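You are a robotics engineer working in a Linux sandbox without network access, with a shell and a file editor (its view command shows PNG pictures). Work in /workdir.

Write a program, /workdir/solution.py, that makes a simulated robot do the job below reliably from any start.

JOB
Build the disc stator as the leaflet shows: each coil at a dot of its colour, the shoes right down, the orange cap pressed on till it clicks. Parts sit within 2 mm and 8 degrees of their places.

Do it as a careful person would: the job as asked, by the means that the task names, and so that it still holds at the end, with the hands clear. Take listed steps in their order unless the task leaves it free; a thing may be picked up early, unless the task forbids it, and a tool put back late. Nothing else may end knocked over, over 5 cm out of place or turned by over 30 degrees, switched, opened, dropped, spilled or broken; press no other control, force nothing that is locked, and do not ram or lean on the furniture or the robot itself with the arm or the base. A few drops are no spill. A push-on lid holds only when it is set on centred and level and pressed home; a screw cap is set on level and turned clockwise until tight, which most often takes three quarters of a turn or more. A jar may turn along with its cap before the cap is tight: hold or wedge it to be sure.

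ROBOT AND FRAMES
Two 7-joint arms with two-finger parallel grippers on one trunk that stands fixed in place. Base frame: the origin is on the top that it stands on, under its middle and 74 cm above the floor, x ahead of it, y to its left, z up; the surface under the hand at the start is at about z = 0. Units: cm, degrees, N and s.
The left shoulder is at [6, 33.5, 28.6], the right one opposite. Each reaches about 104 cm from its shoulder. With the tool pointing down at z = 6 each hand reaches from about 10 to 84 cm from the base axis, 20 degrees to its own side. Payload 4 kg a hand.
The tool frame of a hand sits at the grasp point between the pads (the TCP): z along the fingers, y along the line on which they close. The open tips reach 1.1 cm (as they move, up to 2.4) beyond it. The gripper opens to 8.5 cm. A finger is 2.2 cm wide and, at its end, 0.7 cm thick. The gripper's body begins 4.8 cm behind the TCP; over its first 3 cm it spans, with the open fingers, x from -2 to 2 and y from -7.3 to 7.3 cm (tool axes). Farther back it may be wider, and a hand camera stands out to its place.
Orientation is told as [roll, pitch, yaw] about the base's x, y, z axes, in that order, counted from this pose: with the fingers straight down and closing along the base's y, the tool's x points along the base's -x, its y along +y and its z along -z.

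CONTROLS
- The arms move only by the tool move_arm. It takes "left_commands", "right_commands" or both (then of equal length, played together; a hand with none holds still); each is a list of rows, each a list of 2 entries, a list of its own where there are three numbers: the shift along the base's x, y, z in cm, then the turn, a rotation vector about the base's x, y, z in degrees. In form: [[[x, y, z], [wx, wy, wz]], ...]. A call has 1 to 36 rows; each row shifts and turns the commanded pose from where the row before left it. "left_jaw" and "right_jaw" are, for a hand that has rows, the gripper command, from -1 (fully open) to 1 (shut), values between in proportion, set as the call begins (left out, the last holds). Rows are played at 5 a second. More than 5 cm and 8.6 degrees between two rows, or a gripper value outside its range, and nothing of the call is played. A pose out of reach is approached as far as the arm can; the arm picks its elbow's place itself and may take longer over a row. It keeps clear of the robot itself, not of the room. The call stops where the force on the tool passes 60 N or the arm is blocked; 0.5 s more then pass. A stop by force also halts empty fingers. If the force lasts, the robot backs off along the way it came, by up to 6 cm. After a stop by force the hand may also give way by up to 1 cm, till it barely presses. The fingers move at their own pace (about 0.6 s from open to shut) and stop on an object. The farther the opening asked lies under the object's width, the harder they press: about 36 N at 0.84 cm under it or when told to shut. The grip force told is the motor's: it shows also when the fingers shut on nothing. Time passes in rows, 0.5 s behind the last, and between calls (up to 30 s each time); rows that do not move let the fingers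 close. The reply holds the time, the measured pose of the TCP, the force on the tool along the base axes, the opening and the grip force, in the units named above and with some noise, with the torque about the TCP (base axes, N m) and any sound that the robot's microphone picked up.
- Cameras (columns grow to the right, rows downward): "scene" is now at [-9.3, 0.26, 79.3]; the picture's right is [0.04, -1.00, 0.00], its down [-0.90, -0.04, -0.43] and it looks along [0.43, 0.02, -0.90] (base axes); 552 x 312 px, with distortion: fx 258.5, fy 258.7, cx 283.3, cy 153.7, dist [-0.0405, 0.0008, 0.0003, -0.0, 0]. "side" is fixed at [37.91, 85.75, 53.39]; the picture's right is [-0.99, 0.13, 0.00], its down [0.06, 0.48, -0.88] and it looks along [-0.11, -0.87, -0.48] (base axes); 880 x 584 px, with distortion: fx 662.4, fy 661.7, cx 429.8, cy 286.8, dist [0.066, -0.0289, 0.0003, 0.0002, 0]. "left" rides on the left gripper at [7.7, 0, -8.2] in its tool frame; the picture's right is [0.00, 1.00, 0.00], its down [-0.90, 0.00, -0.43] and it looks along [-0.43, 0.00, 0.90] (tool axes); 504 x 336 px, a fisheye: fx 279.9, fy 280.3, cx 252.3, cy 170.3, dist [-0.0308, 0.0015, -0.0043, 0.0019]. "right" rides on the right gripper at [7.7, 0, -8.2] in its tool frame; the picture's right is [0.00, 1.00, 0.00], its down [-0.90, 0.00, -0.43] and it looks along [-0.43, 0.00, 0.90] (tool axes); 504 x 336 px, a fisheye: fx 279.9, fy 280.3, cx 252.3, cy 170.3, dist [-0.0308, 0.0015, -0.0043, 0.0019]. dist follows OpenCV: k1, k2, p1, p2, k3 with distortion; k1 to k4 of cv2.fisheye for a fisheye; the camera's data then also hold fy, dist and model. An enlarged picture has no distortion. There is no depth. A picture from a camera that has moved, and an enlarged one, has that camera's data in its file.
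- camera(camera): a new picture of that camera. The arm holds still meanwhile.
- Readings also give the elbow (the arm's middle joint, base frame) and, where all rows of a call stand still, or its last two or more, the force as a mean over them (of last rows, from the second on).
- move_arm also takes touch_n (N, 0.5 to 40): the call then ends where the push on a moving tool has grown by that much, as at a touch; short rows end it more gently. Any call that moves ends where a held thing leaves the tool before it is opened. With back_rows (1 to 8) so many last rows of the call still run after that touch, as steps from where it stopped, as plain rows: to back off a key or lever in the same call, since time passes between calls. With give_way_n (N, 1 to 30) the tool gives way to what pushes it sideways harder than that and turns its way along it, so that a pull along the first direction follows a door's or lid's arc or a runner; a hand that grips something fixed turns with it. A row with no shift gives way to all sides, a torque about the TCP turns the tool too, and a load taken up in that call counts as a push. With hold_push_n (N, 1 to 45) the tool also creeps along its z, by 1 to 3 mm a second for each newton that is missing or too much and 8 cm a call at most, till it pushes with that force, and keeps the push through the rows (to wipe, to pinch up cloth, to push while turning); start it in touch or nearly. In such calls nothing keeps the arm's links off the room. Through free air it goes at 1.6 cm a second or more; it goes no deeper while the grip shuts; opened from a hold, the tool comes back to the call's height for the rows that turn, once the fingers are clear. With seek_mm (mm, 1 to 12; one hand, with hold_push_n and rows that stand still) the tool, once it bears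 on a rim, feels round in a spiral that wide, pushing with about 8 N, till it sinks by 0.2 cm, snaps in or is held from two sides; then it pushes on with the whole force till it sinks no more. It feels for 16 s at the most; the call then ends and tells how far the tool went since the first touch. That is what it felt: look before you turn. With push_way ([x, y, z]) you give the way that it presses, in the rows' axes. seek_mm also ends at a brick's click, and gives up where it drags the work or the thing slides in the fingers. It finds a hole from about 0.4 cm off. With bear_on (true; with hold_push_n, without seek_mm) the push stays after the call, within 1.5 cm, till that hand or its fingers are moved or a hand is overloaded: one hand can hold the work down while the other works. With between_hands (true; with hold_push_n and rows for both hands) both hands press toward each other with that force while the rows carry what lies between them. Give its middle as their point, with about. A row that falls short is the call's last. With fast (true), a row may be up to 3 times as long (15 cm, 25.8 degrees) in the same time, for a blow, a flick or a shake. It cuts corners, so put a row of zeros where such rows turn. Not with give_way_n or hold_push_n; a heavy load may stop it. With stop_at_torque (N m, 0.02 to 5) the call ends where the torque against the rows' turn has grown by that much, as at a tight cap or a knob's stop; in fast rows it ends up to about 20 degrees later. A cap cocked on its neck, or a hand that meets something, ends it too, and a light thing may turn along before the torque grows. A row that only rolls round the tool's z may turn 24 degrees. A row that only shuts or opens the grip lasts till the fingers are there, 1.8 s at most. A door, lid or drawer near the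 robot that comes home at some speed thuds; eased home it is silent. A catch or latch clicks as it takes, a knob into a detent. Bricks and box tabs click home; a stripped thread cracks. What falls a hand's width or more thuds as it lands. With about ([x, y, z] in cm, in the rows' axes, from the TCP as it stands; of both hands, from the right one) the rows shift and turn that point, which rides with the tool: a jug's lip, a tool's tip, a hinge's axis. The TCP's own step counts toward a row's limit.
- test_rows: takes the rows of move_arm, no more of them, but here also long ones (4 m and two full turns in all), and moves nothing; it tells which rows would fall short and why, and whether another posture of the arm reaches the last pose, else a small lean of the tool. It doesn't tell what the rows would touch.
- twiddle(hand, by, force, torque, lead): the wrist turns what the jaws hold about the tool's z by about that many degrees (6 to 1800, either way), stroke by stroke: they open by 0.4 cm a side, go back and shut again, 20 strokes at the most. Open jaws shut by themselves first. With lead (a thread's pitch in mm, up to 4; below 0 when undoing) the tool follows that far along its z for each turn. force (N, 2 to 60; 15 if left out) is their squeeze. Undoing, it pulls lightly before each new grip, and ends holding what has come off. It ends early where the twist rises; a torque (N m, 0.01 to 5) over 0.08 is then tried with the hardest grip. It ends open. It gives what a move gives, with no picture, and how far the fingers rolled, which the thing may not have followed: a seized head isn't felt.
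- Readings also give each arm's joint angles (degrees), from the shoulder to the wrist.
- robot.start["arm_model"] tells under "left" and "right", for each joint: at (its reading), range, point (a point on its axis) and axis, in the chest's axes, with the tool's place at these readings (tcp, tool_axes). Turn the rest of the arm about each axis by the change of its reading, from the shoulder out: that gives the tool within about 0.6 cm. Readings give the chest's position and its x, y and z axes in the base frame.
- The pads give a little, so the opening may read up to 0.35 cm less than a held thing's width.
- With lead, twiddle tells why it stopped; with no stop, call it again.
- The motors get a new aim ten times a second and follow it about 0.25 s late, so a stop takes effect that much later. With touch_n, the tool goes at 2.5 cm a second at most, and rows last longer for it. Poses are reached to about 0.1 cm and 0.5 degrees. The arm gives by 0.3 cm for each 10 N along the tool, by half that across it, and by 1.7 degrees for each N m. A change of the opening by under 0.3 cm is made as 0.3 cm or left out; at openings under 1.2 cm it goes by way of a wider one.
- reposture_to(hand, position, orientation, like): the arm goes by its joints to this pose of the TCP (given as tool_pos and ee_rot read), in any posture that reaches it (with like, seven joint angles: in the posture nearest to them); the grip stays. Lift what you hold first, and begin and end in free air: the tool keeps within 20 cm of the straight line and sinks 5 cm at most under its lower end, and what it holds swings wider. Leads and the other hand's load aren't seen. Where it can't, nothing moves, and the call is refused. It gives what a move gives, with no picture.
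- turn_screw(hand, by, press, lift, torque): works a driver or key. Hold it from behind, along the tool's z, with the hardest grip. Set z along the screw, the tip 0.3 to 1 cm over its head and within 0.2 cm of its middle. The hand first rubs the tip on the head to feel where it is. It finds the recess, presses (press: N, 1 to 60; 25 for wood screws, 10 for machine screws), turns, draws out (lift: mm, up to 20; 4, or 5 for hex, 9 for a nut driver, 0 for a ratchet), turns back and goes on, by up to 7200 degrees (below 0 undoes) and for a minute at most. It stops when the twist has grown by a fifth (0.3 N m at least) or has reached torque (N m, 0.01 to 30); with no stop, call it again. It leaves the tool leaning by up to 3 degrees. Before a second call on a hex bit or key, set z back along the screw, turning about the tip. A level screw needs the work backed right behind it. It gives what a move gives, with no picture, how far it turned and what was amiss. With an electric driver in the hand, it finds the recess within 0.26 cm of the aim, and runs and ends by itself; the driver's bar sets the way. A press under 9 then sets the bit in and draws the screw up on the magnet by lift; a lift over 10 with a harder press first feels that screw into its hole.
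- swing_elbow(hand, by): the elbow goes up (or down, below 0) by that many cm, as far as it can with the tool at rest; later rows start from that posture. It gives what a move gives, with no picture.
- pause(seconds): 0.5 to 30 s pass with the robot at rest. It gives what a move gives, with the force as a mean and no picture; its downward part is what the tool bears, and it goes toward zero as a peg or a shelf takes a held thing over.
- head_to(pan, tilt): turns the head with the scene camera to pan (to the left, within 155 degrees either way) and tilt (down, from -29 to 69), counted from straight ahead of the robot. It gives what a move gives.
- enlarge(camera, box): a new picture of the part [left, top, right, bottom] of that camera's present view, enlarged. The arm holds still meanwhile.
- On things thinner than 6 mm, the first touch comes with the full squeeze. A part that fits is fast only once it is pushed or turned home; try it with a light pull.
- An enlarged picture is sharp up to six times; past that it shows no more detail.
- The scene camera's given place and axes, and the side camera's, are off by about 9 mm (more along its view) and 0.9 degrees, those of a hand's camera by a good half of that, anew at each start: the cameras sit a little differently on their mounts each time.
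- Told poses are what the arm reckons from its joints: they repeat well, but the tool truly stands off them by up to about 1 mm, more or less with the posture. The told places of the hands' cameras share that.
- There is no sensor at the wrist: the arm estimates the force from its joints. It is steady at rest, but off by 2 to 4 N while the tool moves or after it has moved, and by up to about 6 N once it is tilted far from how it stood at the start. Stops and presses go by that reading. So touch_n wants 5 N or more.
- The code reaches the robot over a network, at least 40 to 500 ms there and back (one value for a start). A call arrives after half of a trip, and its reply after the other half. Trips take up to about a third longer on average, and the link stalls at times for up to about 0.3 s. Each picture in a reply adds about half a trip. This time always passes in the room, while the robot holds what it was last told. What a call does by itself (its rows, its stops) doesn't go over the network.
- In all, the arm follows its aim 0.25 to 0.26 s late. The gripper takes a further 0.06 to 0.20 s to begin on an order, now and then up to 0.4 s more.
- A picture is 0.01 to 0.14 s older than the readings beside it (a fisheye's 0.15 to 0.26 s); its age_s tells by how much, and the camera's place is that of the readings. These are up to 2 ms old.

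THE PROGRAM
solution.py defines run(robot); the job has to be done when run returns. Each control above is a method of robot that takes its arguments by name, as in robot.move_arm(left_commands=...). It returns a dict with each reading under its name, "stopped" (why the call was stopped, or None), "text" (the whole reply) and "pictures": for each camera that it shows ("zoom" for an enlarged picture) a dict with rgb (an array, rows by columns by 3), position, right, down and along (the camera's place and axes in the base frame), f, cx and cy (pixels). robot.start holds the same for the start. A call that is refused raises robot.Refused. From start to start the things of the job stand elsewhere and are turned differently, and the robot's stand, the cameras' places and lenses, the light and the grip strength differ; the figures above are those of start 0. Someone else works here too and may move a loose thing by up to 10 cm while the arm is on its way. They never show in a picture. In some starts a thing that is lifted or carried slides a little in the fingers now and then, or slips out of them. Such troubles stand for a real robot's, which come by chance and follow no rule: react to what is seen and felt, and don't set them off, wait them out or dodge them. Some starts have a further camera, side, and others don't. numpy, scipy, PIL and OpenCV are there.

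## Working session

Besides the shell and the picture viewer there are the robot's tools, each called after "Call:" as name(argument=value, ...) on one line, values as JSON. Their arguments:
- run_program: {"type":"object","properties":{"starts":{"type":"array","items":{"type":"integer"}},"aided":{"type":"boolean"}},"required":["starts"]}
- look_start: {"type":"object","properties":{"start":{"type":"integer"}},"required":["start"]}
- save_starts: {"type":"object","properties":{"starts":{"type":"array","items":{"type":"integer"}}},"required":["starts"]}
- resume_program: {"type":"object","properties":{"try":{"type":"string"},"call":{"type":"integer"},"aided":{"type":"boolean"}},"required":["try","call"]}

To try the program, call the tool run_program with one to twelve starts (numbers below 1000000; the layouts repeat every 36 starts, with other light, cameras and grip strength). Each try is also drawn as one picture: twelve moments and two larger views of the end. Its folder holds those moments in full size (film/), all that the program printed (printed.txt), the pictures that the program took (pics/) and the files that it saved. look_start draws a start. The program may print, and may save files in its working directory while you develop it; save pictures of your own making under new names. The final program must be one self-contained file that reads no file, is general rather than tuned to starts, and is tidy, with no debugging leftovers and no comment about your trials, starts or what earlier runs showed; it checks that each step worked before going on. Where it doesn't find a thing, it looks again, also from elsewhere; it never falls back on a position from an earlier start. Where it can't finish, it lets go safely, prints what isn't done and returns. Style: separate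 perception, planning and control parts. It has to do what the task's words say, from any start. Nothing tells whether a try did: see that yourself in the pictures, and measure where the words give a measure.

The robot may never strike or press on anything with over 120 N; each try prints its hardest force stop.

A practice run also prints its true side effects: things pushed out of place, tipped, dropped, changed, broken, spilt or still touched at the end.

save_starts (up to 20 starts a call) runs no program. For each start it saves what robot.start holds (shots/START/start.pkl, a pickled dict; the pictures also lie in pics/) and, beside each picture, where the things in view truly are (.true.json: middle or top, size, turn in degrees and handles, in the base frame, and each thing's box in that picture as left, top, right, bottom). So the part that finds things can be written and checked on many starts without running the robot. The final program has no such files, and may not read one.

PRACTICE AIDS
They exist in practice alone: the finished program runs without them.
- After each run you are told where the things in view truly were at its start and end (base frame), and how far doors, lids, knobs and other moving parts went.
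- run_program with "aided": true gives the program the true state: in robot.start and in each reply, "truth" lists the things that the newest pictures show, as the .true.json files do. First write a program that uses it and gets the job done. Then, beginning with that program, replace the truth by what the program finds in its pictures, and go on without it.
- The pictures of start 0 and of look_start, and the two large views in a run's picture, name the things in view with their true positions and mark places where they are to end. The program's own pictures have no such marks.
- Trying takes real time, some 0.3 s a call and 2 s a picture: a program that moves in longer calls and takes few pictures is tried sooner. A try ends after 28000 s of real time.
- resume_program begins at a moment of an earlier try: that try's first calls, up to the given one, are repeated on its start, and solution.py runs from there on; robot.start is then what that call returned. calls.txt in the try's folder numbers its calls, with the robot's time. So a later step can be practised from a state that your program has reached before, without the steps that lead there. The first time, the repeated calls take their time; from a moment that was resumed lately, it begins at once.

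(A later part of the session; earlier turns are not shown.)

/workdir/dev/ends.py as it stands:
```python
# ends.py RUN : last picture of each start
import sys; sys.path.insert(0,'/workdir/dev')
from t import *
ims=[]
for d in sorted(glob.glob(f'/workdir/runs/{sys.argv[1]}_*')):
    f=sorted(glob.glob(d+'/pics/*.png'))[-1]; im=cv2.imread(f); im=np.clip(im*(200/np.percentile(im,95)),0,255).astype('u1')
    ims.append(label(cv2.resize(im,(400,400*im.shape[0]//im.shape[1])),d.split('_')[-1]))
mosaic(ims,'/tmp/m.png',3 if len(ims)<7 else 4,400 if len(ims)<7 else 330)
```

Call:
run_program(starts=[436,438,440,442,443,445,446,448,450,453,455,456])

```text
start 436: the program ran to its end; ended at 674 s after 338 calls; force stops 0; side effects: none; picture: runs/024_start436/film.png
truly, at the start (base frame, cm): insulating disc middle [36.5, 5.0, 0.7], turned 17.0 degrees; red coil middle [64.3, -18.4, 1.1], turned -64.0 degrees; pole shoe middle [20.0, -4.4, 1.3], turned 90.0 degrees; yellow coil middle [67.5, -10.4, 1.1], turned 39.0 degrees; pole shoe middle [25.5, -4.4, 1.3], turned 90.0 degrees; blue coil middle [85.8, -17.2, 1.1], turned -73.0 degrees; pole shoe middle [31.0, -4.4, 1.3], turned 90.0 degrees; red coil middle [72.3, -3.9, 1.1], turned 109.0 degrees; pole shoe middle [16.4, -15.1, 0.9], turned 123.0 degrees; yellow coil middle [84.6, -5.9, 1.1], turned -27.0 degrees; pole shoe middle [25.5, -10.4, 1.3], turned 90.0 degrees; blue coil middle [66.0, 0.1, 1.1], turned 101.0 degrees; pole shoe middle [31.0, -10.4, 1.3], turned 90.0 degrees; connection ring middle [56.4, 8.2, 0.7], turned -40.0 degrees; lock cap middle [66.9, 12.5, 0.8], turned -143.0 degrees; leaflet middle [58.5, 26.7, 13.3], turned 2.0 degrees
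truly, at the end (base frame, cm): insulating disc middle [52.9, -5.8, 2.1], turned 0.0 degrees; red coil middle [57.1, -5.7, 2.8], turned 0.0 degrees; pole shoe middle [50.8, -9.4, 3.7], turned -120.0 degrees; yellow coil middle [55.1, -2.1, 2.8], turned 60.0 degrees; pole shoe middle [48.7, -5.7, 3.7], turned 179.0 degrees; blue coil middle [55.0, -9.4, 2.8], turned -60.0 degrees; pole shoe middle [50.9, -2.1, 3.7], turned 120.0 degrees; red coil middle [48.7, -5.7, 2.8], turned 180.0 degrees; pole shoe middle [57.2, -5.7, 3.7], turned 0.0 degrees; yellow coil middle [50.9, -9.4, 2.8], turned -120.0 degrees; pole shoe middle [55.0, -9.4, 3.7], turned -59.0 degrees; blue coil middle [50.8, -2.1, 2.8], turned 119.0 degrees; pole shoe middle [55.0, -2.1, 3.7], turned 60.0 degrees; connection ring middle [52.9, -5.8, 3.5], turned -39.0 degrees; lock cap middle [52.9, -5.7, 4.9], turned -143.0 degrees
The stator is built.

start 438: the program ran to its end; ended at 1019 s after 435 calls; force stops 0; side effects: none; picture: runs/024_start438/film.png
truly, at the start (base frame, cm): insulating disc middle [40.0, 18.5, 0.7], turned -73.0 degrees; red coil middle [41.9, -9.7, 1.1], turned 116.0 degrees; pole shoe middle [30.6, 35.0, 1.3], turned 0.0 degrees; yellow coil middle [10.1, -20.8, 1.1], turned 147.0 degrees; pole shoe middle [30.6, 29.5, 1.3], turned 0.0 degrees; blue coil middle [13.2, -39.4, 1.1], turned 51.0 degrees; pole shoe middle [30.6, 24.0, 1.3], turned 0.0 degrees; red coil middle [33.5, -25.7, 1.1], turned 1.0 degrees; pole shoe middle [18.9, 34.1, 0.9], turned -139.0 degrees; yellow coil middle [40.1, -30.8, 1.1], turned 1.0 degrees; pole shoe middle [24.6, 29.5, 1.3], turned 0.0 degrees; blue coil middle [27.9, -16.1, 1.1], turned -143.0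 degrees; pole shoe middle [24.6, 24.0, 1.3], turned 0.0 degrees; connection ring middle [17.1, -30.2, 0.7], turned 59.0 degrees; lock cap middle [40.6, -24.5, 0.8], turned 81.0 degrees; leaflet middle [60.4, -4.1, 13.3], turned -93.0 degrees
truly, at the end (base frame, cm): insulating disc middle [29.1, 1.9, 2.1], turned -90.0 degrees; red coil middle [29.0, -2.3, 2.8], turned -91.0 degrees; pole shoe middle [25.4, -0.2, 3.7], turned -150.0 degrees; yellow coil middle [25.4, 4.0, 2.8], turned 151.0 degrees; pole shoe middle [32.7, 4.0, 3.7], turned 30.0 degrees; blue coil middle [32.7, 4.0, 2.8], turned 29.0 degrees; pole shoe middle [29.1, 6.1, 3.7], turned 90.0 degrees; red coil middle [29.1, 6.1, 2.8], turned 89.0 degrees; pole shoe middle [25.4, 4.0, 3.7], turned 150.0 degrees; yellow coil middle [32.7, -0.2, 2.8], turned -31.0 degrees; pole shoe middle [32.7, -0.2, 3.7], turned -30.0 degrees; blue coil middle [25.4, -0.2, 2.8], turned -150.0 degrees; pole shoe middle [29.1, -2.3, 3.7], turned -90.0 degrees; connection ring middle [29.0, 1.9, 3.5], turned 128.0 degrees; lock cap middle [29.1, 1.9, 4.9], turned 112.0 degrees
Trying again: the red coil does not lie as it seemed to.
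Trying again: the red coil is not where it was.
The stator is built.

start 440: the program ran to its end; ended at 690 s after 339 calls; force stops 0; side effects: none; picture: runs/024_start440/film.png
truly, at the start (base frame, cm): insulating disc middle [29.3, -1.1, 0.7], turned -28.0 degrees; red coil middle [25.3, -37.0, 1.1], turned -129.0 degrees; pole shoe middle [11.0, 4.0, 1.3], turned 45.0 degrees; yellow coil middle [41.6, -30.1, 1.1], turned -42.0 degrees; pole shoe middle [14.9, 0.1, 1.3], turned 45.0 degrees; blue coil middle [45.3, -39.3, 1.1], turned -141.0 degrees; pole shoe middle [18.8, -3.8, 1.3], turned 45.0 degrees; red coil middle [53.6, -43.8, 1.1], turned -6.0 degrees; pole shoe middle [4.1, -8.8, 0.9], turned 18.0 degrees; yellow coil middle [58.1, -48.9, 1.1], turned 26.0 degrees; pole shoe middle [10.7, -4.2, 1.3], turned 45.0 degrees; blue coil middle [50.1, -33.4, 1.1], turned -132.0 degrees; pole shoe middle [14.6, -8.1, 1.3], turned 45.0 degrees; connection ring middle [34.6, -51.2, 0.7], turned -49.0 degrees; lock cap middle [53.4, -28.6, 0.8], turned -93.0 degrees; leaflet middle [53.8, 2.5, 13.3], turned -48.0 degrees
truly, at the end (base frame, cm): insulating disc middle [33.3, -20.4, 2.1], turned -45.0 degrees; red coil middle [30.3, -17.4, 2.8], turned 135.0 degrees; pole shoe middle [36.3, -23.4, 3.7], turned -46.0 degrees; yellow coil middle [29.3, -21.5, 2.8], turned -165.0 degrees; pole shoe middle [37.4, -19.3, 3.7], turned 14.0 degrees; blue coil middle [32.2, -24.4, 2.8], turned -105.0 degrees; pole shoe middle [34.4, -16.3, 3.7], turned 75.0 degrees; red coil middle [36.3, -23.4, 2.8], turned -45.0 degrees; pole shoe middle [32.2, -24.4, 3.7], turned -105.0 degrees; yellow coil middle [37.4, -19.3, 2.8],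 turned 15.0 degrees; pole shoe middle [29.3, -21.5, 3.7], turned -165.0 degrees; blue coil middle [34.4, -16.3, 2.8], turned 76.0 degrees; pole shoe middle [30.4, -17.4, 3.7], turned 135.0 degrees; connection ring middle [33.3, -20.4, 3.5], turned 24.0 degrees; lock cap middle [33.3, -20.4, 4.9], turned -78.0 degrees
The stator is built.

start 442: the program ran to its end; ended at 914 s after 427 calls; force stops 0; side effects: none; picture: runs/024_start442/film.png
truly, at the start (base frame, cm): insulating disc middle [39.7, 28.0, 0.7], turned -79.0 degrees; red coil middle [8.9, 2.7, 1.1], turned -29.0 degrees; pole shoe middle [30.6, 45.0, 1.3], turned 0.0 degrees; yellow coil middle [23.4, -3.1, 1.1], turned -155.0 degrees; pole shoe middle [30.6, 39.5, 1.3], turned 0.0 degrees; blue coil middle [10.6, -22.0, 1.1], turned 41.0 degrees; pole shoe middle [30.6, 34.0, 1.3], turned 0.0 degrees; red coil middle [32.2, -15.8, 1.1], turned 23.0 degrees; pole shoe middle [11.7, 46.3, 0.9], turned -174.0 degrees; yellow coil middle [44.0, -29.6, 1.1], turned -166.0 degrees; pole shoe middle [24.6, 39.5, 1.3], turned 0.0 degrees; blue coil middle [36.9, -4.2, 1.1], turned 4.0 degrees; pole shoe middle [24.6, 34.0, 1.3], turned 0.0 degrees; connection ring middle [10.5, -10.9, 0.7], turned 22.0 degrees; lock cap middle [39.8, -13.1, 0.8], turned -76.0 degrees; leaflet middle [60.9, 12.9, 13.3], turned -93.0 degrees
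truly, at the end (base frame, cm): insulating disc middle [29.2, 12.0, 2.1], turned -150.0 degrees; red coil middle [29.1, 16.3, 2.8], turned 90.0 degrees; pole shoe middle [32.8, 10.0, 3.7], turned -30.0 degrees; yellow coil middle [32.8, 10.0, 2.8], turned -29.0 degrees; pole shoe middle [25.5, 10.0, 3.7], turned -150.0 degrees; blue coil middle [25.5, 9.9, 2.8], turned -150.0 degrees; pole shoe middle [32.8, 14.1, 3.7], turned 29.0 degrees; red coil middle [29.2, 7.9, 2.8], turned -91.0 degrees; pole shoe middle [25.5, 14.1, 3.7], turned 149.0 degrees; yellow coil middle [25.5, 14.1, 2.8], turned 150.0 degrees; pole shoe middle [29.2, 7.8, 3.7], turned -90.0 degrees; blue coil middle [32.8, 14.2, 2.8], turned 30.0 degrees; pole shoe middle [29.2, 16.3, 3.7], turned 90.0 degrees; connection ring middle [29.2, 12.1, 3.5], turned 51.0 degrees; lock cap middle [29.2, 12.0, 4.9], turned -45.0 degrees
Trying again: the blue coil slipped out of the fingers.
Trying again: the pole shoe is not where it was.
Trying again: the pole shoe slipped out of the fingers.
The stator is built.

start 443: the program ran to its end; ended at 1035 s after 440 calls; force stops 0; side effects: none; picture: runs/024_start443/film.png
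truly, at the start (base frame, cm): insulating disc middle [42.1, 33.9, 0.7], turned -75.0 degrees; red coil middle [14.6, 6.6, 1.1], turned -86.0 degrees; pole shoe middle [30.6, 50.0, 1.3], turned 0.0 degrees; yellow coil middle [12.8, -9.6, 1.1], turned -160.0 degrees; pole shoe middle [30.6, 44.5, 1.3], turned 0.0 degrees; blue coil middle [20.7, -16.9, 1.1], turned -174.0 degrees; pole shoe middle [30.6, 39.0, 1.3], turned 0.0 degrees; red coil middle [31.6, -14.9, 1.1], turned 10.0 degrees; pole shoe middle [6.7, 41.1, 0.9], turned -145.0 degrees; yellow coil middle [30.6, -26.9, 1.1], turned -146.0 degrees; pole shoe middle [24.6, 44.5, 1.3], turned 0.0 degrees; blue coil middle [23.7, -0.8, 1.1], turned 10.0 degrees; pole shoe middle [24.6, 39.0, 1.3], turned 0.0 degrees; connection ring middle [31.7, -6.0, 0.7], turned -150.0 degrees; lock cap middle [38.1, -9.4, 0.8], turned -8.0 degrees; toothed stator yoke middle [29.2, 17.0, 3.0], turned -90.0 degrees
truly, at the end (base frame, cm): insulating disc middle [29.2, 16.9, 2.1], turned -91.0 degrees; red coil middle [29.3, 21.1, 2.8], turned 89.0 degrees; pole shoe middle [32.8, 14.8, 3.7], turned -31.0 degrees; yellow coil middle [25.5, 19.0, 2.8], turned 149.0 degrees; pole shoe middle [25.5, 14.8, 3.7], turned -151.0 degrees; blue coil middle [32.8, 18.9, 2.8], turned 30.0 degrees; pole shoe middle [29.1, 12.7, 3.7], turned -91.0 degrees; red coil middle [29.1, 12.7, 2.8], turned -91.0 degrees; pole shoe middle [29.2, 21.1, 3.7], turned 88.0 degrees; yellow coil middle [32.8, 14.7, 2.8], turned -30.0 degrees; pole shoe middle [32.8, 18.9, 3.7], turned 30.0 degrees; blue coil middle [25.5, 14.8, 2.8], turned -151.0 degrees; pole shoe middle [25.6, 19.1, 3.7], turned 148.0 degrees; connection ring middle [29.2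, 16.9, 3.5], turned -127.0 degrees; lock cap middle [29.2, 16.9, 4.9], turned 21.0 degrees
Trying again: the pole shoe slipped out of the fingers.
Trying again: the pole shoe is not where it was.
Trying again: the pole shoe slipped out of the fingers.
The stator is built.

start 445: the program ran to its end; ended at 835 s after 375 calls; force stops 0; side effects: none; picture: runs/024_start445/film.png
truly, at the start (base frame, cm): insulating disc middle [40.0, 38.5, 0.7], turned -73.0 degrees; red coil middle [9.1, 8.3, 1.1], turned -38.0 degrees; pole shoe middle [30.6, 55.0, 1.3], turned 0.0 degrees; yellow coil middle [18.7, -0.6, 1.1], turned 0.0 degrees; pole shoe middle [30.6, 49.5, 1.3], turned 0.0 degrees; blue coil middle [12.9, -0.6, 1.1], turned 78.0 degrees; pole shoe middle [30.6, 44.0, 1.3], turned 0.0 degrees; red coil middle [40.3, -8.8, 1.1], turned -57.0 degrees; pole shoe middle [7.8, 56.4, 0.9], turned -28.0 degrees; yellow coil middle [28.9, -11.1, 1.1], turned -144.0 degrees; pole shoe middle [24.6, 49.5, 1.3], turned 0.0 degrees; blue coil middle [38.1, 9.7, 1.1], turned 41.0 degrees; pole shoe middle [24.6, 44.0, 1.3], turned 0.0 degrees; connection ring middle [42.1, 21.0, 0.7], turned 80.0 degrees; lock cap middle [44.5, -0.5, 0.8], turned 92.0 degrees; toothed stator yoke middle [29.2, 22.0, 3.0], turned -90.0 degrees
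truly, at the end (base frame, cm): insulating disc middle [29.2, 22.0, 2.1], turned -150.0 degrees; red coil middle [29.1, 26.2, 2.8], turned 90.0 degrees; pole shoe middle [32.8, 19.9, 3.7], turned -30.0 degrees; yellow coil middle [25.5, 24.1, 2.8], turned 150.0 degrees; pole shoe middle [32.8, 24.1, 3.7], turned 30.0 degrees; blue coil middle [25.5, 19.9, 2.8], turned -151.0 degrees; pole shoe middle [29.2, 26.2, 3.7], turned 90.0 degrees; red coil middle [29.2, 17.8, 2.8], turned -90.0 degrees; pole shoe middle [25.6, 19.9, 3.7], turned -150.0 degrees; yellow coil middle [32.8, 19.9, 2.8], turned -30.0 degrees; pole shoe middle [29.2, 17.8, 3.7], turned -90.0 degrees; blue coil middle [32.8, 24.1, 2.8], turned 30.0 degrees; pole shoe middle [25.5, 24.1, 3.7], turned 150.0 degrees; connection ring middle [29.2, 22.0, 3.5], turned 111.0 degrees; lock cap middle [29.2, 22.0, 4.9], turned 121.0 degrees; rotor shaft middle [25.5, -84.3, 4.6], turned -90.0 degrees
Trying again: the pole shoe does not lie as it seemed to.
The stator is built.

start 446: the program ran to its end; ended at 1123 s after 438 calls; force stops 0; side effects: none; picture: runs/024_start446/film.png
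truly, at the start (base frame, cm): insulating disc middle [42.1, 41.9, 0.7], turned -81.0 degrees; red coil middle [30.4, 8.2, 1.1], turned -149.0 degrees; pole shoe middle [30.6, 55.0, 1.3], turned 0.0 degrees; yellow coil middle [28.0, -4.6, 1.1], turned -11.0 degrees; pole shoe middle [30.6, 49.5, 1.3], turned 0.0 degrees; blue coil middle [12.6, -5.3, 1.1], turned 42.0 degrees; pole shoe middle [30.6, 44.0, 1.3], turned 0.0 degrees; red coil middle [40.7, -6.9, 1.1], turned -145.0 degrees; pole shoe middle [12.0, 48.7, 0.9], turned -138.0 degrees; yellow coil middle [28.3, -14.3, 1.1], turned 99.0 degrees; pole shoe middle [24.6, 49.5, 1.3], turned 0.0 degrees; blue coil middle [38.9, 9.2, 1.1], turned 66.0 degrees; pole shoe middle [24.6, 44.0, 1.3], turned 0.0 degrees; connection ring middle [46.7, 22.1, 0.7], turned 178.0 degrees; lock cap middle [55.2, -1.1, 0.8], turned -84.0 degrees; toothed stator yoke middle [29.2, 22.0, 3.0], turned -90.0 degrees
truly, at the end (base frame, cm): insulating disc middle [29.2, 22.0, 2.1], turned -90.0 degrees; red coil middle [29.2, 26.2, 2.8], turned 89.0 degrees; pole shoe middle [32.8, 19.9, 3.7], turned -30.0 degrees; yellow coil middle [32.9, 20.0, 2.8], turned -30.0 degrees; pole shoe middle [32.8, 24.1, 3.7], turned 30.0 degrees; blue coil middle [25.5, 20.0, 2.8], turned -150.0 degrees; pole shoe middle [29.2, 17.8, 3.7], turned -89.0 degrees; red coil middle [29.2, 17.8, 2.8], turned -89.0 degrees; pole shoe middle [25.6, 19.9, 3.7], turned -149.0 degrees; yellow coil middle [25.6, 24.2, 2.8], turned 150.0 degrees; pole shoe middle [25.5, 24.1, 3.7], turned 150.0 degrees; blue coil middle [32.9, 24.1, 2.8], turned 29.0 degrees; pole shoe middle [29.2, 26.2, 3.7], turned 90.0 degrees; connection ring middle [29.2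, 22.0, 3.5], turned -158.0 degrees; lock cap middle [29.2, 22.0, 4.9], turned -54.0 degrees; rotor shaft middle [25.5, -84.3, 4.6], turned -90.0 degrees
Trying again: the pole shoe is not where it was.
Trying again: the pole shoe does not lie as it seemed to.
Trying again: the pole shoe is not where it was.
The stator is built.

start 448: the program ran to its end; ended at 805 s after 351 calls; force stops 0; side effects: none; picture: runs/024_start448/film.png
truly, at the start (base frame, cm): insulating disc middle [40.0, 33.5, 0.7], turned -73.0 degrees; red coil middle [11.9, 11.4, 1.1], turned 53.0 degrees; pole shoe middle [30.6, 50.0, 1.3], turned 0.0 degrees; yellow coil middle [20.1, 1.9, 1.1], turned -116.0 degrees; pole shoe middle [30.6, 44.5, 1.3], turned 0.0 degrees; blue coil middle [24.2, -7.0, 1.1], turned -8.0 degrees; pole shoe middle [30.6, 39.0, 1.3], turned 0.0 degrees; red coil middle [39.1, 4.7, 1.1], turned -23.0 degrees; pole shoe middle [15.9, 55.1, 0.9], turned 99.0 degrees; yellow coil middle [23.2, -13.7, 1.1], turned 99.0 degrees; pole shoe middle [24.6, 44.5, 1.3], turned 0.0 degrees; blue coil middle [30.4, -1.1, 1.1], turned -115.0 degrees; pole shoe middle [24.6, 39.0, 1.3], turned 0.0 degrees; connection ring middle [32.0, -29.0, 0.7], turned -110.0 degrees; lock cap middle [30.2, -16.6, 0.8], turned 123.0 degrees; toothed stator yoke middle [29.2, 17.0, 3.0], turned -90.0 degrees
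truly, at the end (base frame, cm): insulating disc middle [29.3, 17.1, 2.1], turned -90.0 degrees; red coil middle [29.3, 21.3, 2.8], turned 91.0 degrees; pole shoe middle [33.0, 15.1, 3.7], turned -30.0 degrees; yellow coil middle [25.7, 19.2, 2.8], turned 150.0 degrees; pole shoe middle [29.3, 12.9, 3.7], turned -90.0 degrees; blue coil middle [33.0, 19.2, 2.8], turned 31.0 degrees; pole shoe middle [33.0, 19.2, 3.7], turned 30.0 degrees; red coil middle [29.4, 12.9, 2.8], turned -89.0 degrees; pole shoe middle [25.7, 19.2, 3.7], turned 150.0 degrees; yellow coil middle [33.0, 15.0, 2.8], turned -31.0 degrees; pole shoe middle [25.7, 15.0, 3.7], turned -150.0 degrees; blue coil middle [25.7, 15.0, 2.8], turned -150.0 degrees; pole shoe middle [29.3, 21.3, 3.7], turned 90.0 degrees; connection ring middle [29.3, 17.1, 3.5], turned -81.0 degrees; lock cap middle [29.3, 17.1, 4.9], turned 154.0 degrees
The stator is built.

start 450: the program ran to its end; ended at 909 s after 395 calls; force stops 0; side effects: none; picture: runs/024_start450/film.png
truly, at the start (base frame, cm): insulating disc middle [40.0, 28.5, 0.7], turned -73.0 degrees; red coil middle [13.8, -10.9, 1.1], turned 44.0 degrees; pole shoe middle [30.6, 45.0, 1.3], turned 0.0 degrees; yellow coil middle [20.4, -2.1, 1.1], turned 20.0 degrees; pole shoe middle [30.6, 39.5, 1.3], turned 0.0 degrees; blue coil middle [22.0, -16.6, 1.1], turned 25.0 degrees; pole shoe middle [30.6, 34.0, 1.3], turned 0.0 degrees; red coil middle [31.9, -18.6, 1.1], turned 162.0 degrees; pole shoe middle [17.9, 52.6, 0.9], turned -145.0 degrees; yellow coil middle [47.1, -15.0, 1.1], turned 34.0 degrees; pole shoe middle [24.6, 39.5, 1.3], turned 0.0 degrees; blue coil middle [35.6, -5.5, 1.1], turned 134.0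 degrees; pole shoe middle [24.6, 34.0, 1.3], turned 0.0 degrees; connection ring middle [42.5, -23.9, 0.7], turned -128.0 degrees; lock cap middle [38.3, -16.2, 0.8], turned -8.0 degrees; toothed stator yoke middle [29.2, 12.0, 3.0], turned -90.0 degrees
truly, at the end (base frame, cm): insulating disc middle [29.3, 12.0, 2.1], turned -90.0 degrees; red coil middle [29.3, 7.8, 2.8], turned -90.0 degrees; pole shoe middle [32.9, 10.0, 3.7], turned -31.0 degrees; yellow coil middle [25.6, 14.2, 2.8], turned 150.0 degrees; pole shoe middle [29.3, 7.9, 3.7], turned -89.0 degrees; blue coil middle [25.6, 10.0, 2.8], turned -150.0 degrees; pole shoe middle [32.9, 14.2, 3.7], turned 30.0 degrees; red coil middle [29.2, 16.3, 2.8], turned 90.0 degrees; pole shoe middle [25.6, 10.0, 3.7], turned -151.0 degrees; yellow coil middle [32.9, 10.0, 2.8], turned -31.0 degrees; pole shoe middle [25.6, 14.2, 3.7], turned 150.0 degrees; blue coil middle [32.9, 14.2, 2.8], turned 30.0 degrees; pole shoe middle [29.2, 16.3, 3.7], turned 91.0 degrees; connection ring middle [29.2, 12.0, 3.5], turned -97.0 degrees; lock cap middle [29.2, 12.1, 4.9], turned 22.0 degrees
Trying again: the red coil slipped out of the fingers.
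Trying again: the fingers did not shut on the blue coil.
Trying again: the blue coil is not where it was.
Trying again: the pole shoe slipped out of the fingers.
Trying again: the pole shoe slipped out of the fingers.
The stator is built.

start 453: the program ran to its end; ended at 884 s after 386 calls; force stops 0; side effects: none; picture: runs/024_start453/film.png
truly, at the start (base frame, cm): insulating disc middle [40.0, 38.5, 0.7], turned -73.0 degrees; red coil middle [26.9, 6.4, 1.1], turned -157.0 degrees; pole shoe middle [45.6, 51.3, 0.9], turned 58.0 degrees; yellow coil middle [23.8, -3.7, 1.1], turned -89.0 degrees; pole shoe middle [30.6, 49.5, 1.3], turned 0.0 degrees; blue coil middle [14.2, -2.6, 1.1], turned 119.0 degrees; pole shoe middle [30.6, 44.0, 1.3], turned 0.0 degrees; red coil middle [32.5, -5.9, 1.1], turned 89.0 degrees; pole shoe middle [20.1, 62.0, 0.9], turned -17.0 degrees; yellow coil middle [22.9, -17.0, 1.1], turned -68.0 degrees; pole shoe middle [24.6, 49.5, 1.3], turned 0.0 degrees; blue coil middle [35.6, 3.6, 1.1], turned 24.0 degrees; pole shoe middle [24.6, 44.0, 1.3], turned 0.0 degrees; connection ring middle [43.7, 19.8, 0.7], turned -33.0 degrees; lock cap middle [46.3, 1.3, 0.8], turned 165.0 degrees; leaflet middle [61.4, 34.2, 13.3], turned -94.0 degrees
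truly, at the end (base frame, cm): insulating disc middle [29.1, 22.1, 2.1], turned -90.0 degrees; red coil middle [29.1, 17.9, 2.8], turned -91.0 degrees; pole shoe middle [32.7, 19.9, 3.7], turned -31.0 degrees; yellow coil middle [32.7, 19.9, 2.8], turned -30.0 degrees; pole shoe middle [29.1, 17.9, 3.7], turned -91.0 degrees; blue coil middle [25.4, 20.0, 2.8], turned -149.0 degrees; pole shoe middle [25.5, 20.0, 3.7], turned -150.0 degrees; red coil middle [29.1, 26.3, 2.8], turned 91.0 degrees; pole shoe middle [32.8, 24.2, 3.7], turned 30.0 degrees; yellow coil middle [25.5, 24.2, 2.8], turned 149.0 degrees; pole shoe middle [29.1, 26.3, 3.7], turned 90.0 degrees; blue coil middle [32.8, 24.1, 2.8], turned 29.0 degrees; pole shoe middle [25.5, 24.2, 3.7], turned 149.0 degrees; connection ring middle [29.1, 22.0, 3.5], turned -8.0 degrees; lock cap middle [29.1, 22.1, 4.9], turned -165.0 degrees; rotor shaft middle [25.5, -84.3, 4.6], turned -90.0 degrees
Trying again: the blue coil slipped out of the fingers.
Trying again: the pole shoe slipped out of the fingers.
The stator is built.

start 455: the program ran to its end; ended at 1033 s after 453 calls; force stops 0; side effects: none; picture: runs/024_start455/film.png
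truly, at the start (base frame, cm): insulating disc middle [36.8, 6.8, 0.7], turned 16.0 degrees; red coil middle [69.9, -20.5, 1.1], turned 61.0 degrees; pole shoe middle [20.0, -4.4, 1.3], turned 90.0 degrees; yellow coil middle [76.7, -16.9, 1.1], turned -169.0 degrees; pole shoe middle [25.5, -4.4, 1.3], turned 90.0 degrees; blue coil middle [91.2, -23.7, 1.1], turned -80.0 degrees; pole shoe middle [31.0, -4.4, 1.3], turned 90.0 degrees; red coil middle [73.3, -6.6, 1.1], turned 134.0 degrees; pole shoe middle [11.1, -13.4, 0.9], turned -127.0 degrees; yellow coil middle [80.8, -4.8, 1.1], turned -19.0 degrees; pole shoe middle [25.5, -10.4, 1.3], turned 90.0 degrees; blue coil middle [64.8, 0.3, 1.1], turned 108.0 degrees; pole shoe middle [31.0, -10.4, 1.3], turned 90.0 degrees; connection ring middle [49.7, 10.9, 0.7], turned -49.0 degrees; lock cap middle [70.2, 10.6, 0.8], turned -74.0 degrees; leaflet middle [61.7, 26.0, 13.3], turned 1.0 degrees
truly, at the end (base frame, cm): insulating disc middle [53.0, -5.8, 2.1], turned 0.0 degrees; red coil middle [57.2, -5.8, 2.8], turned -1.0 degrees; pole shoe middle [50.9, -9.4, 3.7], turned -120.0 degrees; yellow coil middle [50.9, -9.4, 2.8], turned -120.0 degrees; pole shoe middle [48.8, -5.8, 3.7], turned 180.0 degrees; blue coil middle [50.9, -2.1, 2.8], turned 119.0 degrees; pole shoe middle [50.9, -2.1, 3.7], turned 120.0 degrees; red coil middle [48.8, -5.8, 2.8], turned 180.0 degrees; pole shoe middle [57.2, -5.8, 3.7], turned 1.0 degrees; yellow coil middle [55.1, -2.2, 2.8], turned 61.0 degrees; pole shoe middle [55.1, -9.5, 3.7], turned -60.0 degrees; blue coil middle [55.1, -9.4, 2.8], turned -60.0 degrees; pole shoe middle [55.1, -2.1, 3.7], turned 59.0 degrees; connection ring middle [53.0, -5.8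, 3.5], turned -49.0 degrees; lock cap middle [53.0, -5.8, 4.9], turned -73.0 degrees
Trying again: the blue coil slipped out of the fingers.
Trying again: the yellow coil slipped out of the fingers.
Trying again: the blue coil does not lie as it seemed to.
Trying again: the blue coil is not where it was.
Trying again: the blue coil could not be measured.
Trying again: the blue coil could not be measured.
Trying again: the yellow coil slipped out of the fingers.
Trying again: the pole shoe slipped out of the fingers.
The stator is built.

start 456: the program ran to its end; ended at 720 s after 349 calls; force stops 0; side effects: none; picture: runs/024_start456/film.png
truly, at the start (base frame, cm): insulating disc middle [40.0, 28.5, 0.7], turned -73.0 degrees; red coil middle [26.3, -3.5, 1.1], turned 9.0 degrees; pole shoe middle [30.6, 45.0, 1.3], turned 0.0 degrees; yellow coil middle [23.1, -12.0, 1.1], turned 83.0 degrees; pole shoe middle [30.6, 39.5, 1.3], turned 0.0 degrees; blue coil middle [7.1, -13.0, 1.1], turned -84.0 degrees; pole shoe middle [30.6, 34.0, 1.3], turned 0.0 degrees; red coil middle [31.0, -14.8, 1.1], turned 9.0 degrees; pole shoe middle [24.4, 50.6, 0.9], turned 32.0 degrees; yellow coil middle [42.4, -12.8, 1.1], turned 167.0 degrees; pole shoe middle [24.6, 39.5, 1.3], turned 0.0 degrees; blue coil middle [41.7, 0.7, 1.1], turned 102.0 degrees; pole shoe middle [24.6, 34.0, 1.3], turned 0.0 degrees; connection ring middle [17.1, -4.9, 0.7], turned -118.0 degrees; lock cap middle [44.8, -5.1, 0.8], turned -106.0 degrees; toothed stator yoke middle [29.2, 12.0, 3.0], turned -90.0 degrees
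truly, at the end (base frame, cm): insulating disc middle [29.2, 12.0, 2.1], turned -90.0 degrees; red coil middle [29.1, 16.2, 2.8], turned 90.0 degrees; pole shoe middle [32.8, 9.9, 3.7], turned -29.0 degrees; yellow coil middle [32.8, 10.0, 2.8], turned -31.0 degrees; pole shoe middle [29.2, 7.8, 3.7], turned -90.0 degrees; blue coil middle [25.5, 9.9, 2.8], turned -149.0 degrees; pole shoe middle [32.8, 14.2, 3.7], turned 30.0 degrees; red coil middle [29.2, 7.8, 2.8], turned -89.0 degrees; pole shoe middle [25.5, 14.1, 3.7], turned 150.0 degrees; yellow coil middle [25.5, 14.1, 2.8], turned 151.0 degrees; pole shoe middle [25.5, 9.9, 3.7], turned -150.0 degrees; blue coil middle [32.8, 14.1, 2.8], turned 30.0 degrees; pole shoe middle [29.1, 16.2, 3.7], turned 91.0 degrees; connection ring middle [29.2, 12.0, 3.5], turned -88.0 degrees; lock cap middle [29.2, 12.0, 4.9], turned -77.0 degrees
The stator is built.
```

```bash
cd /workdir; python dev/ends.py 024; md5sum solution.py runs/02[234]_*/solution.py | awk '{print $1}' | sort | uniq -c; cat runs/02[234]_*/printed.txt | sed -E 's/(red|yellow|blue) coil|pole shoe|insulating disc|lock cap|connection ring/X/' | sort | uniq -c; echo "tries with slips: $(grep -l slipped runs/02[234]_*/printed.txt | wc -l)"; grep -h slipped runs/02[234]_*/printed.txt | sort | uniq -c; grep -n -i -E "trial|start [0-9]|run [0-9]|earlier|debug|todo|truth|open\(|pickle" solution.py
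```

```text
     37 20d29788f23450da47531bb470c40284
     36 The stator is built.
      3 Trying again: the X could not be measured.
      1 Trying again: the X does not go in.
      9 Trying again: the X does not lie as it seemed to.
     16 Trying again: the X is not where it was.
     28 Trying again: the X slipped out of the fingers.
      2 Trying again: the fingers did not shut on the X.
tries with slips: 12
      5 Trying again: the blue coil slipped out of the fingers.
     16 Trying again: the pole shoe slipped out of the fingers.
      4 Trying again: the red coil slipped out of the fingers.
      3 Trying again: the yellow coil slipped out of the fingers.
```

View /tmp/m.png

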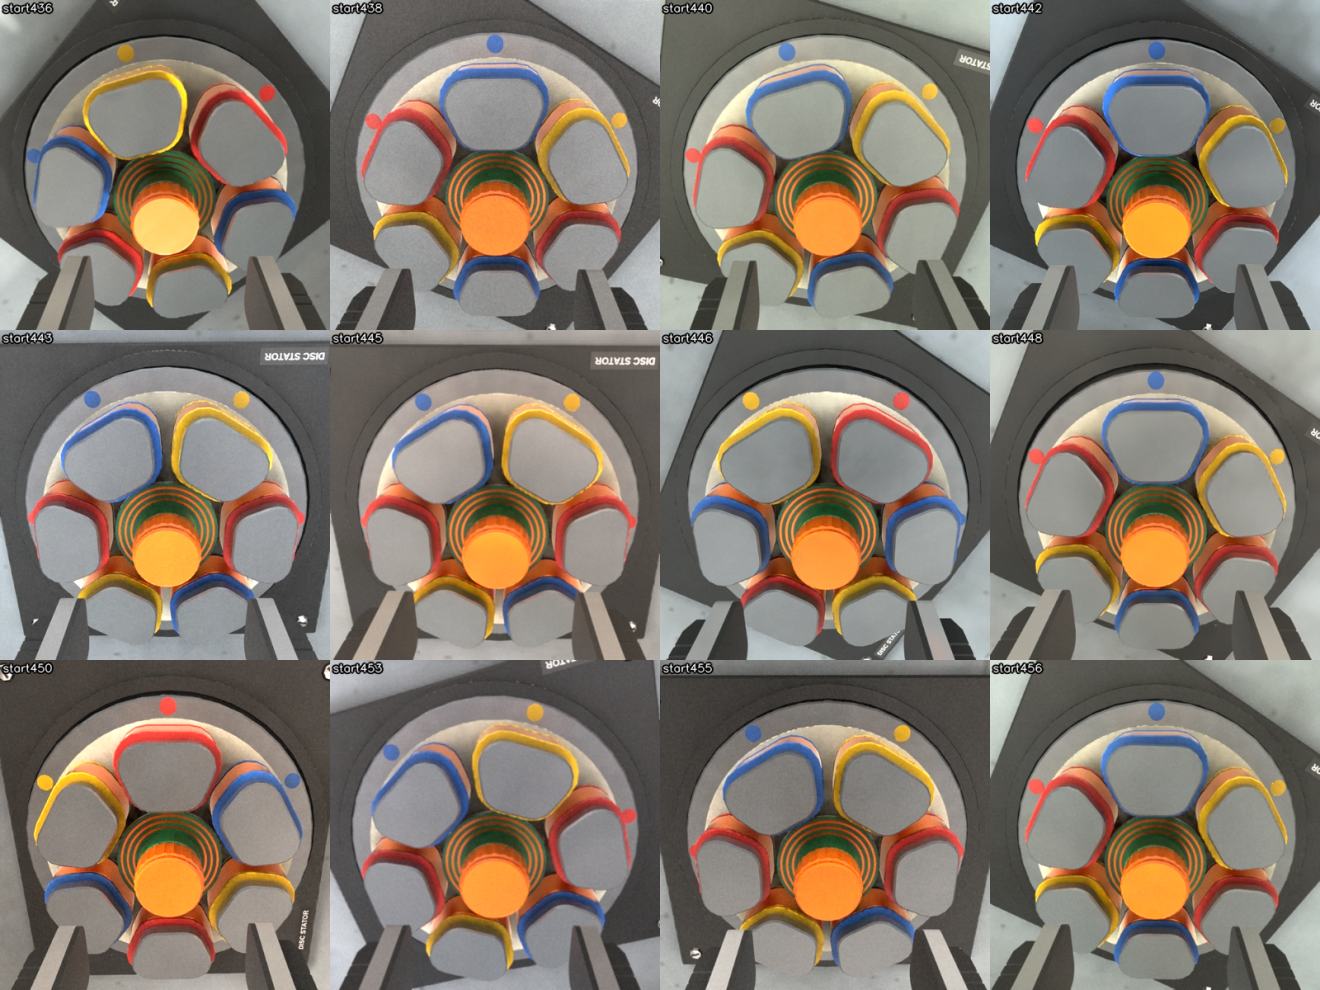

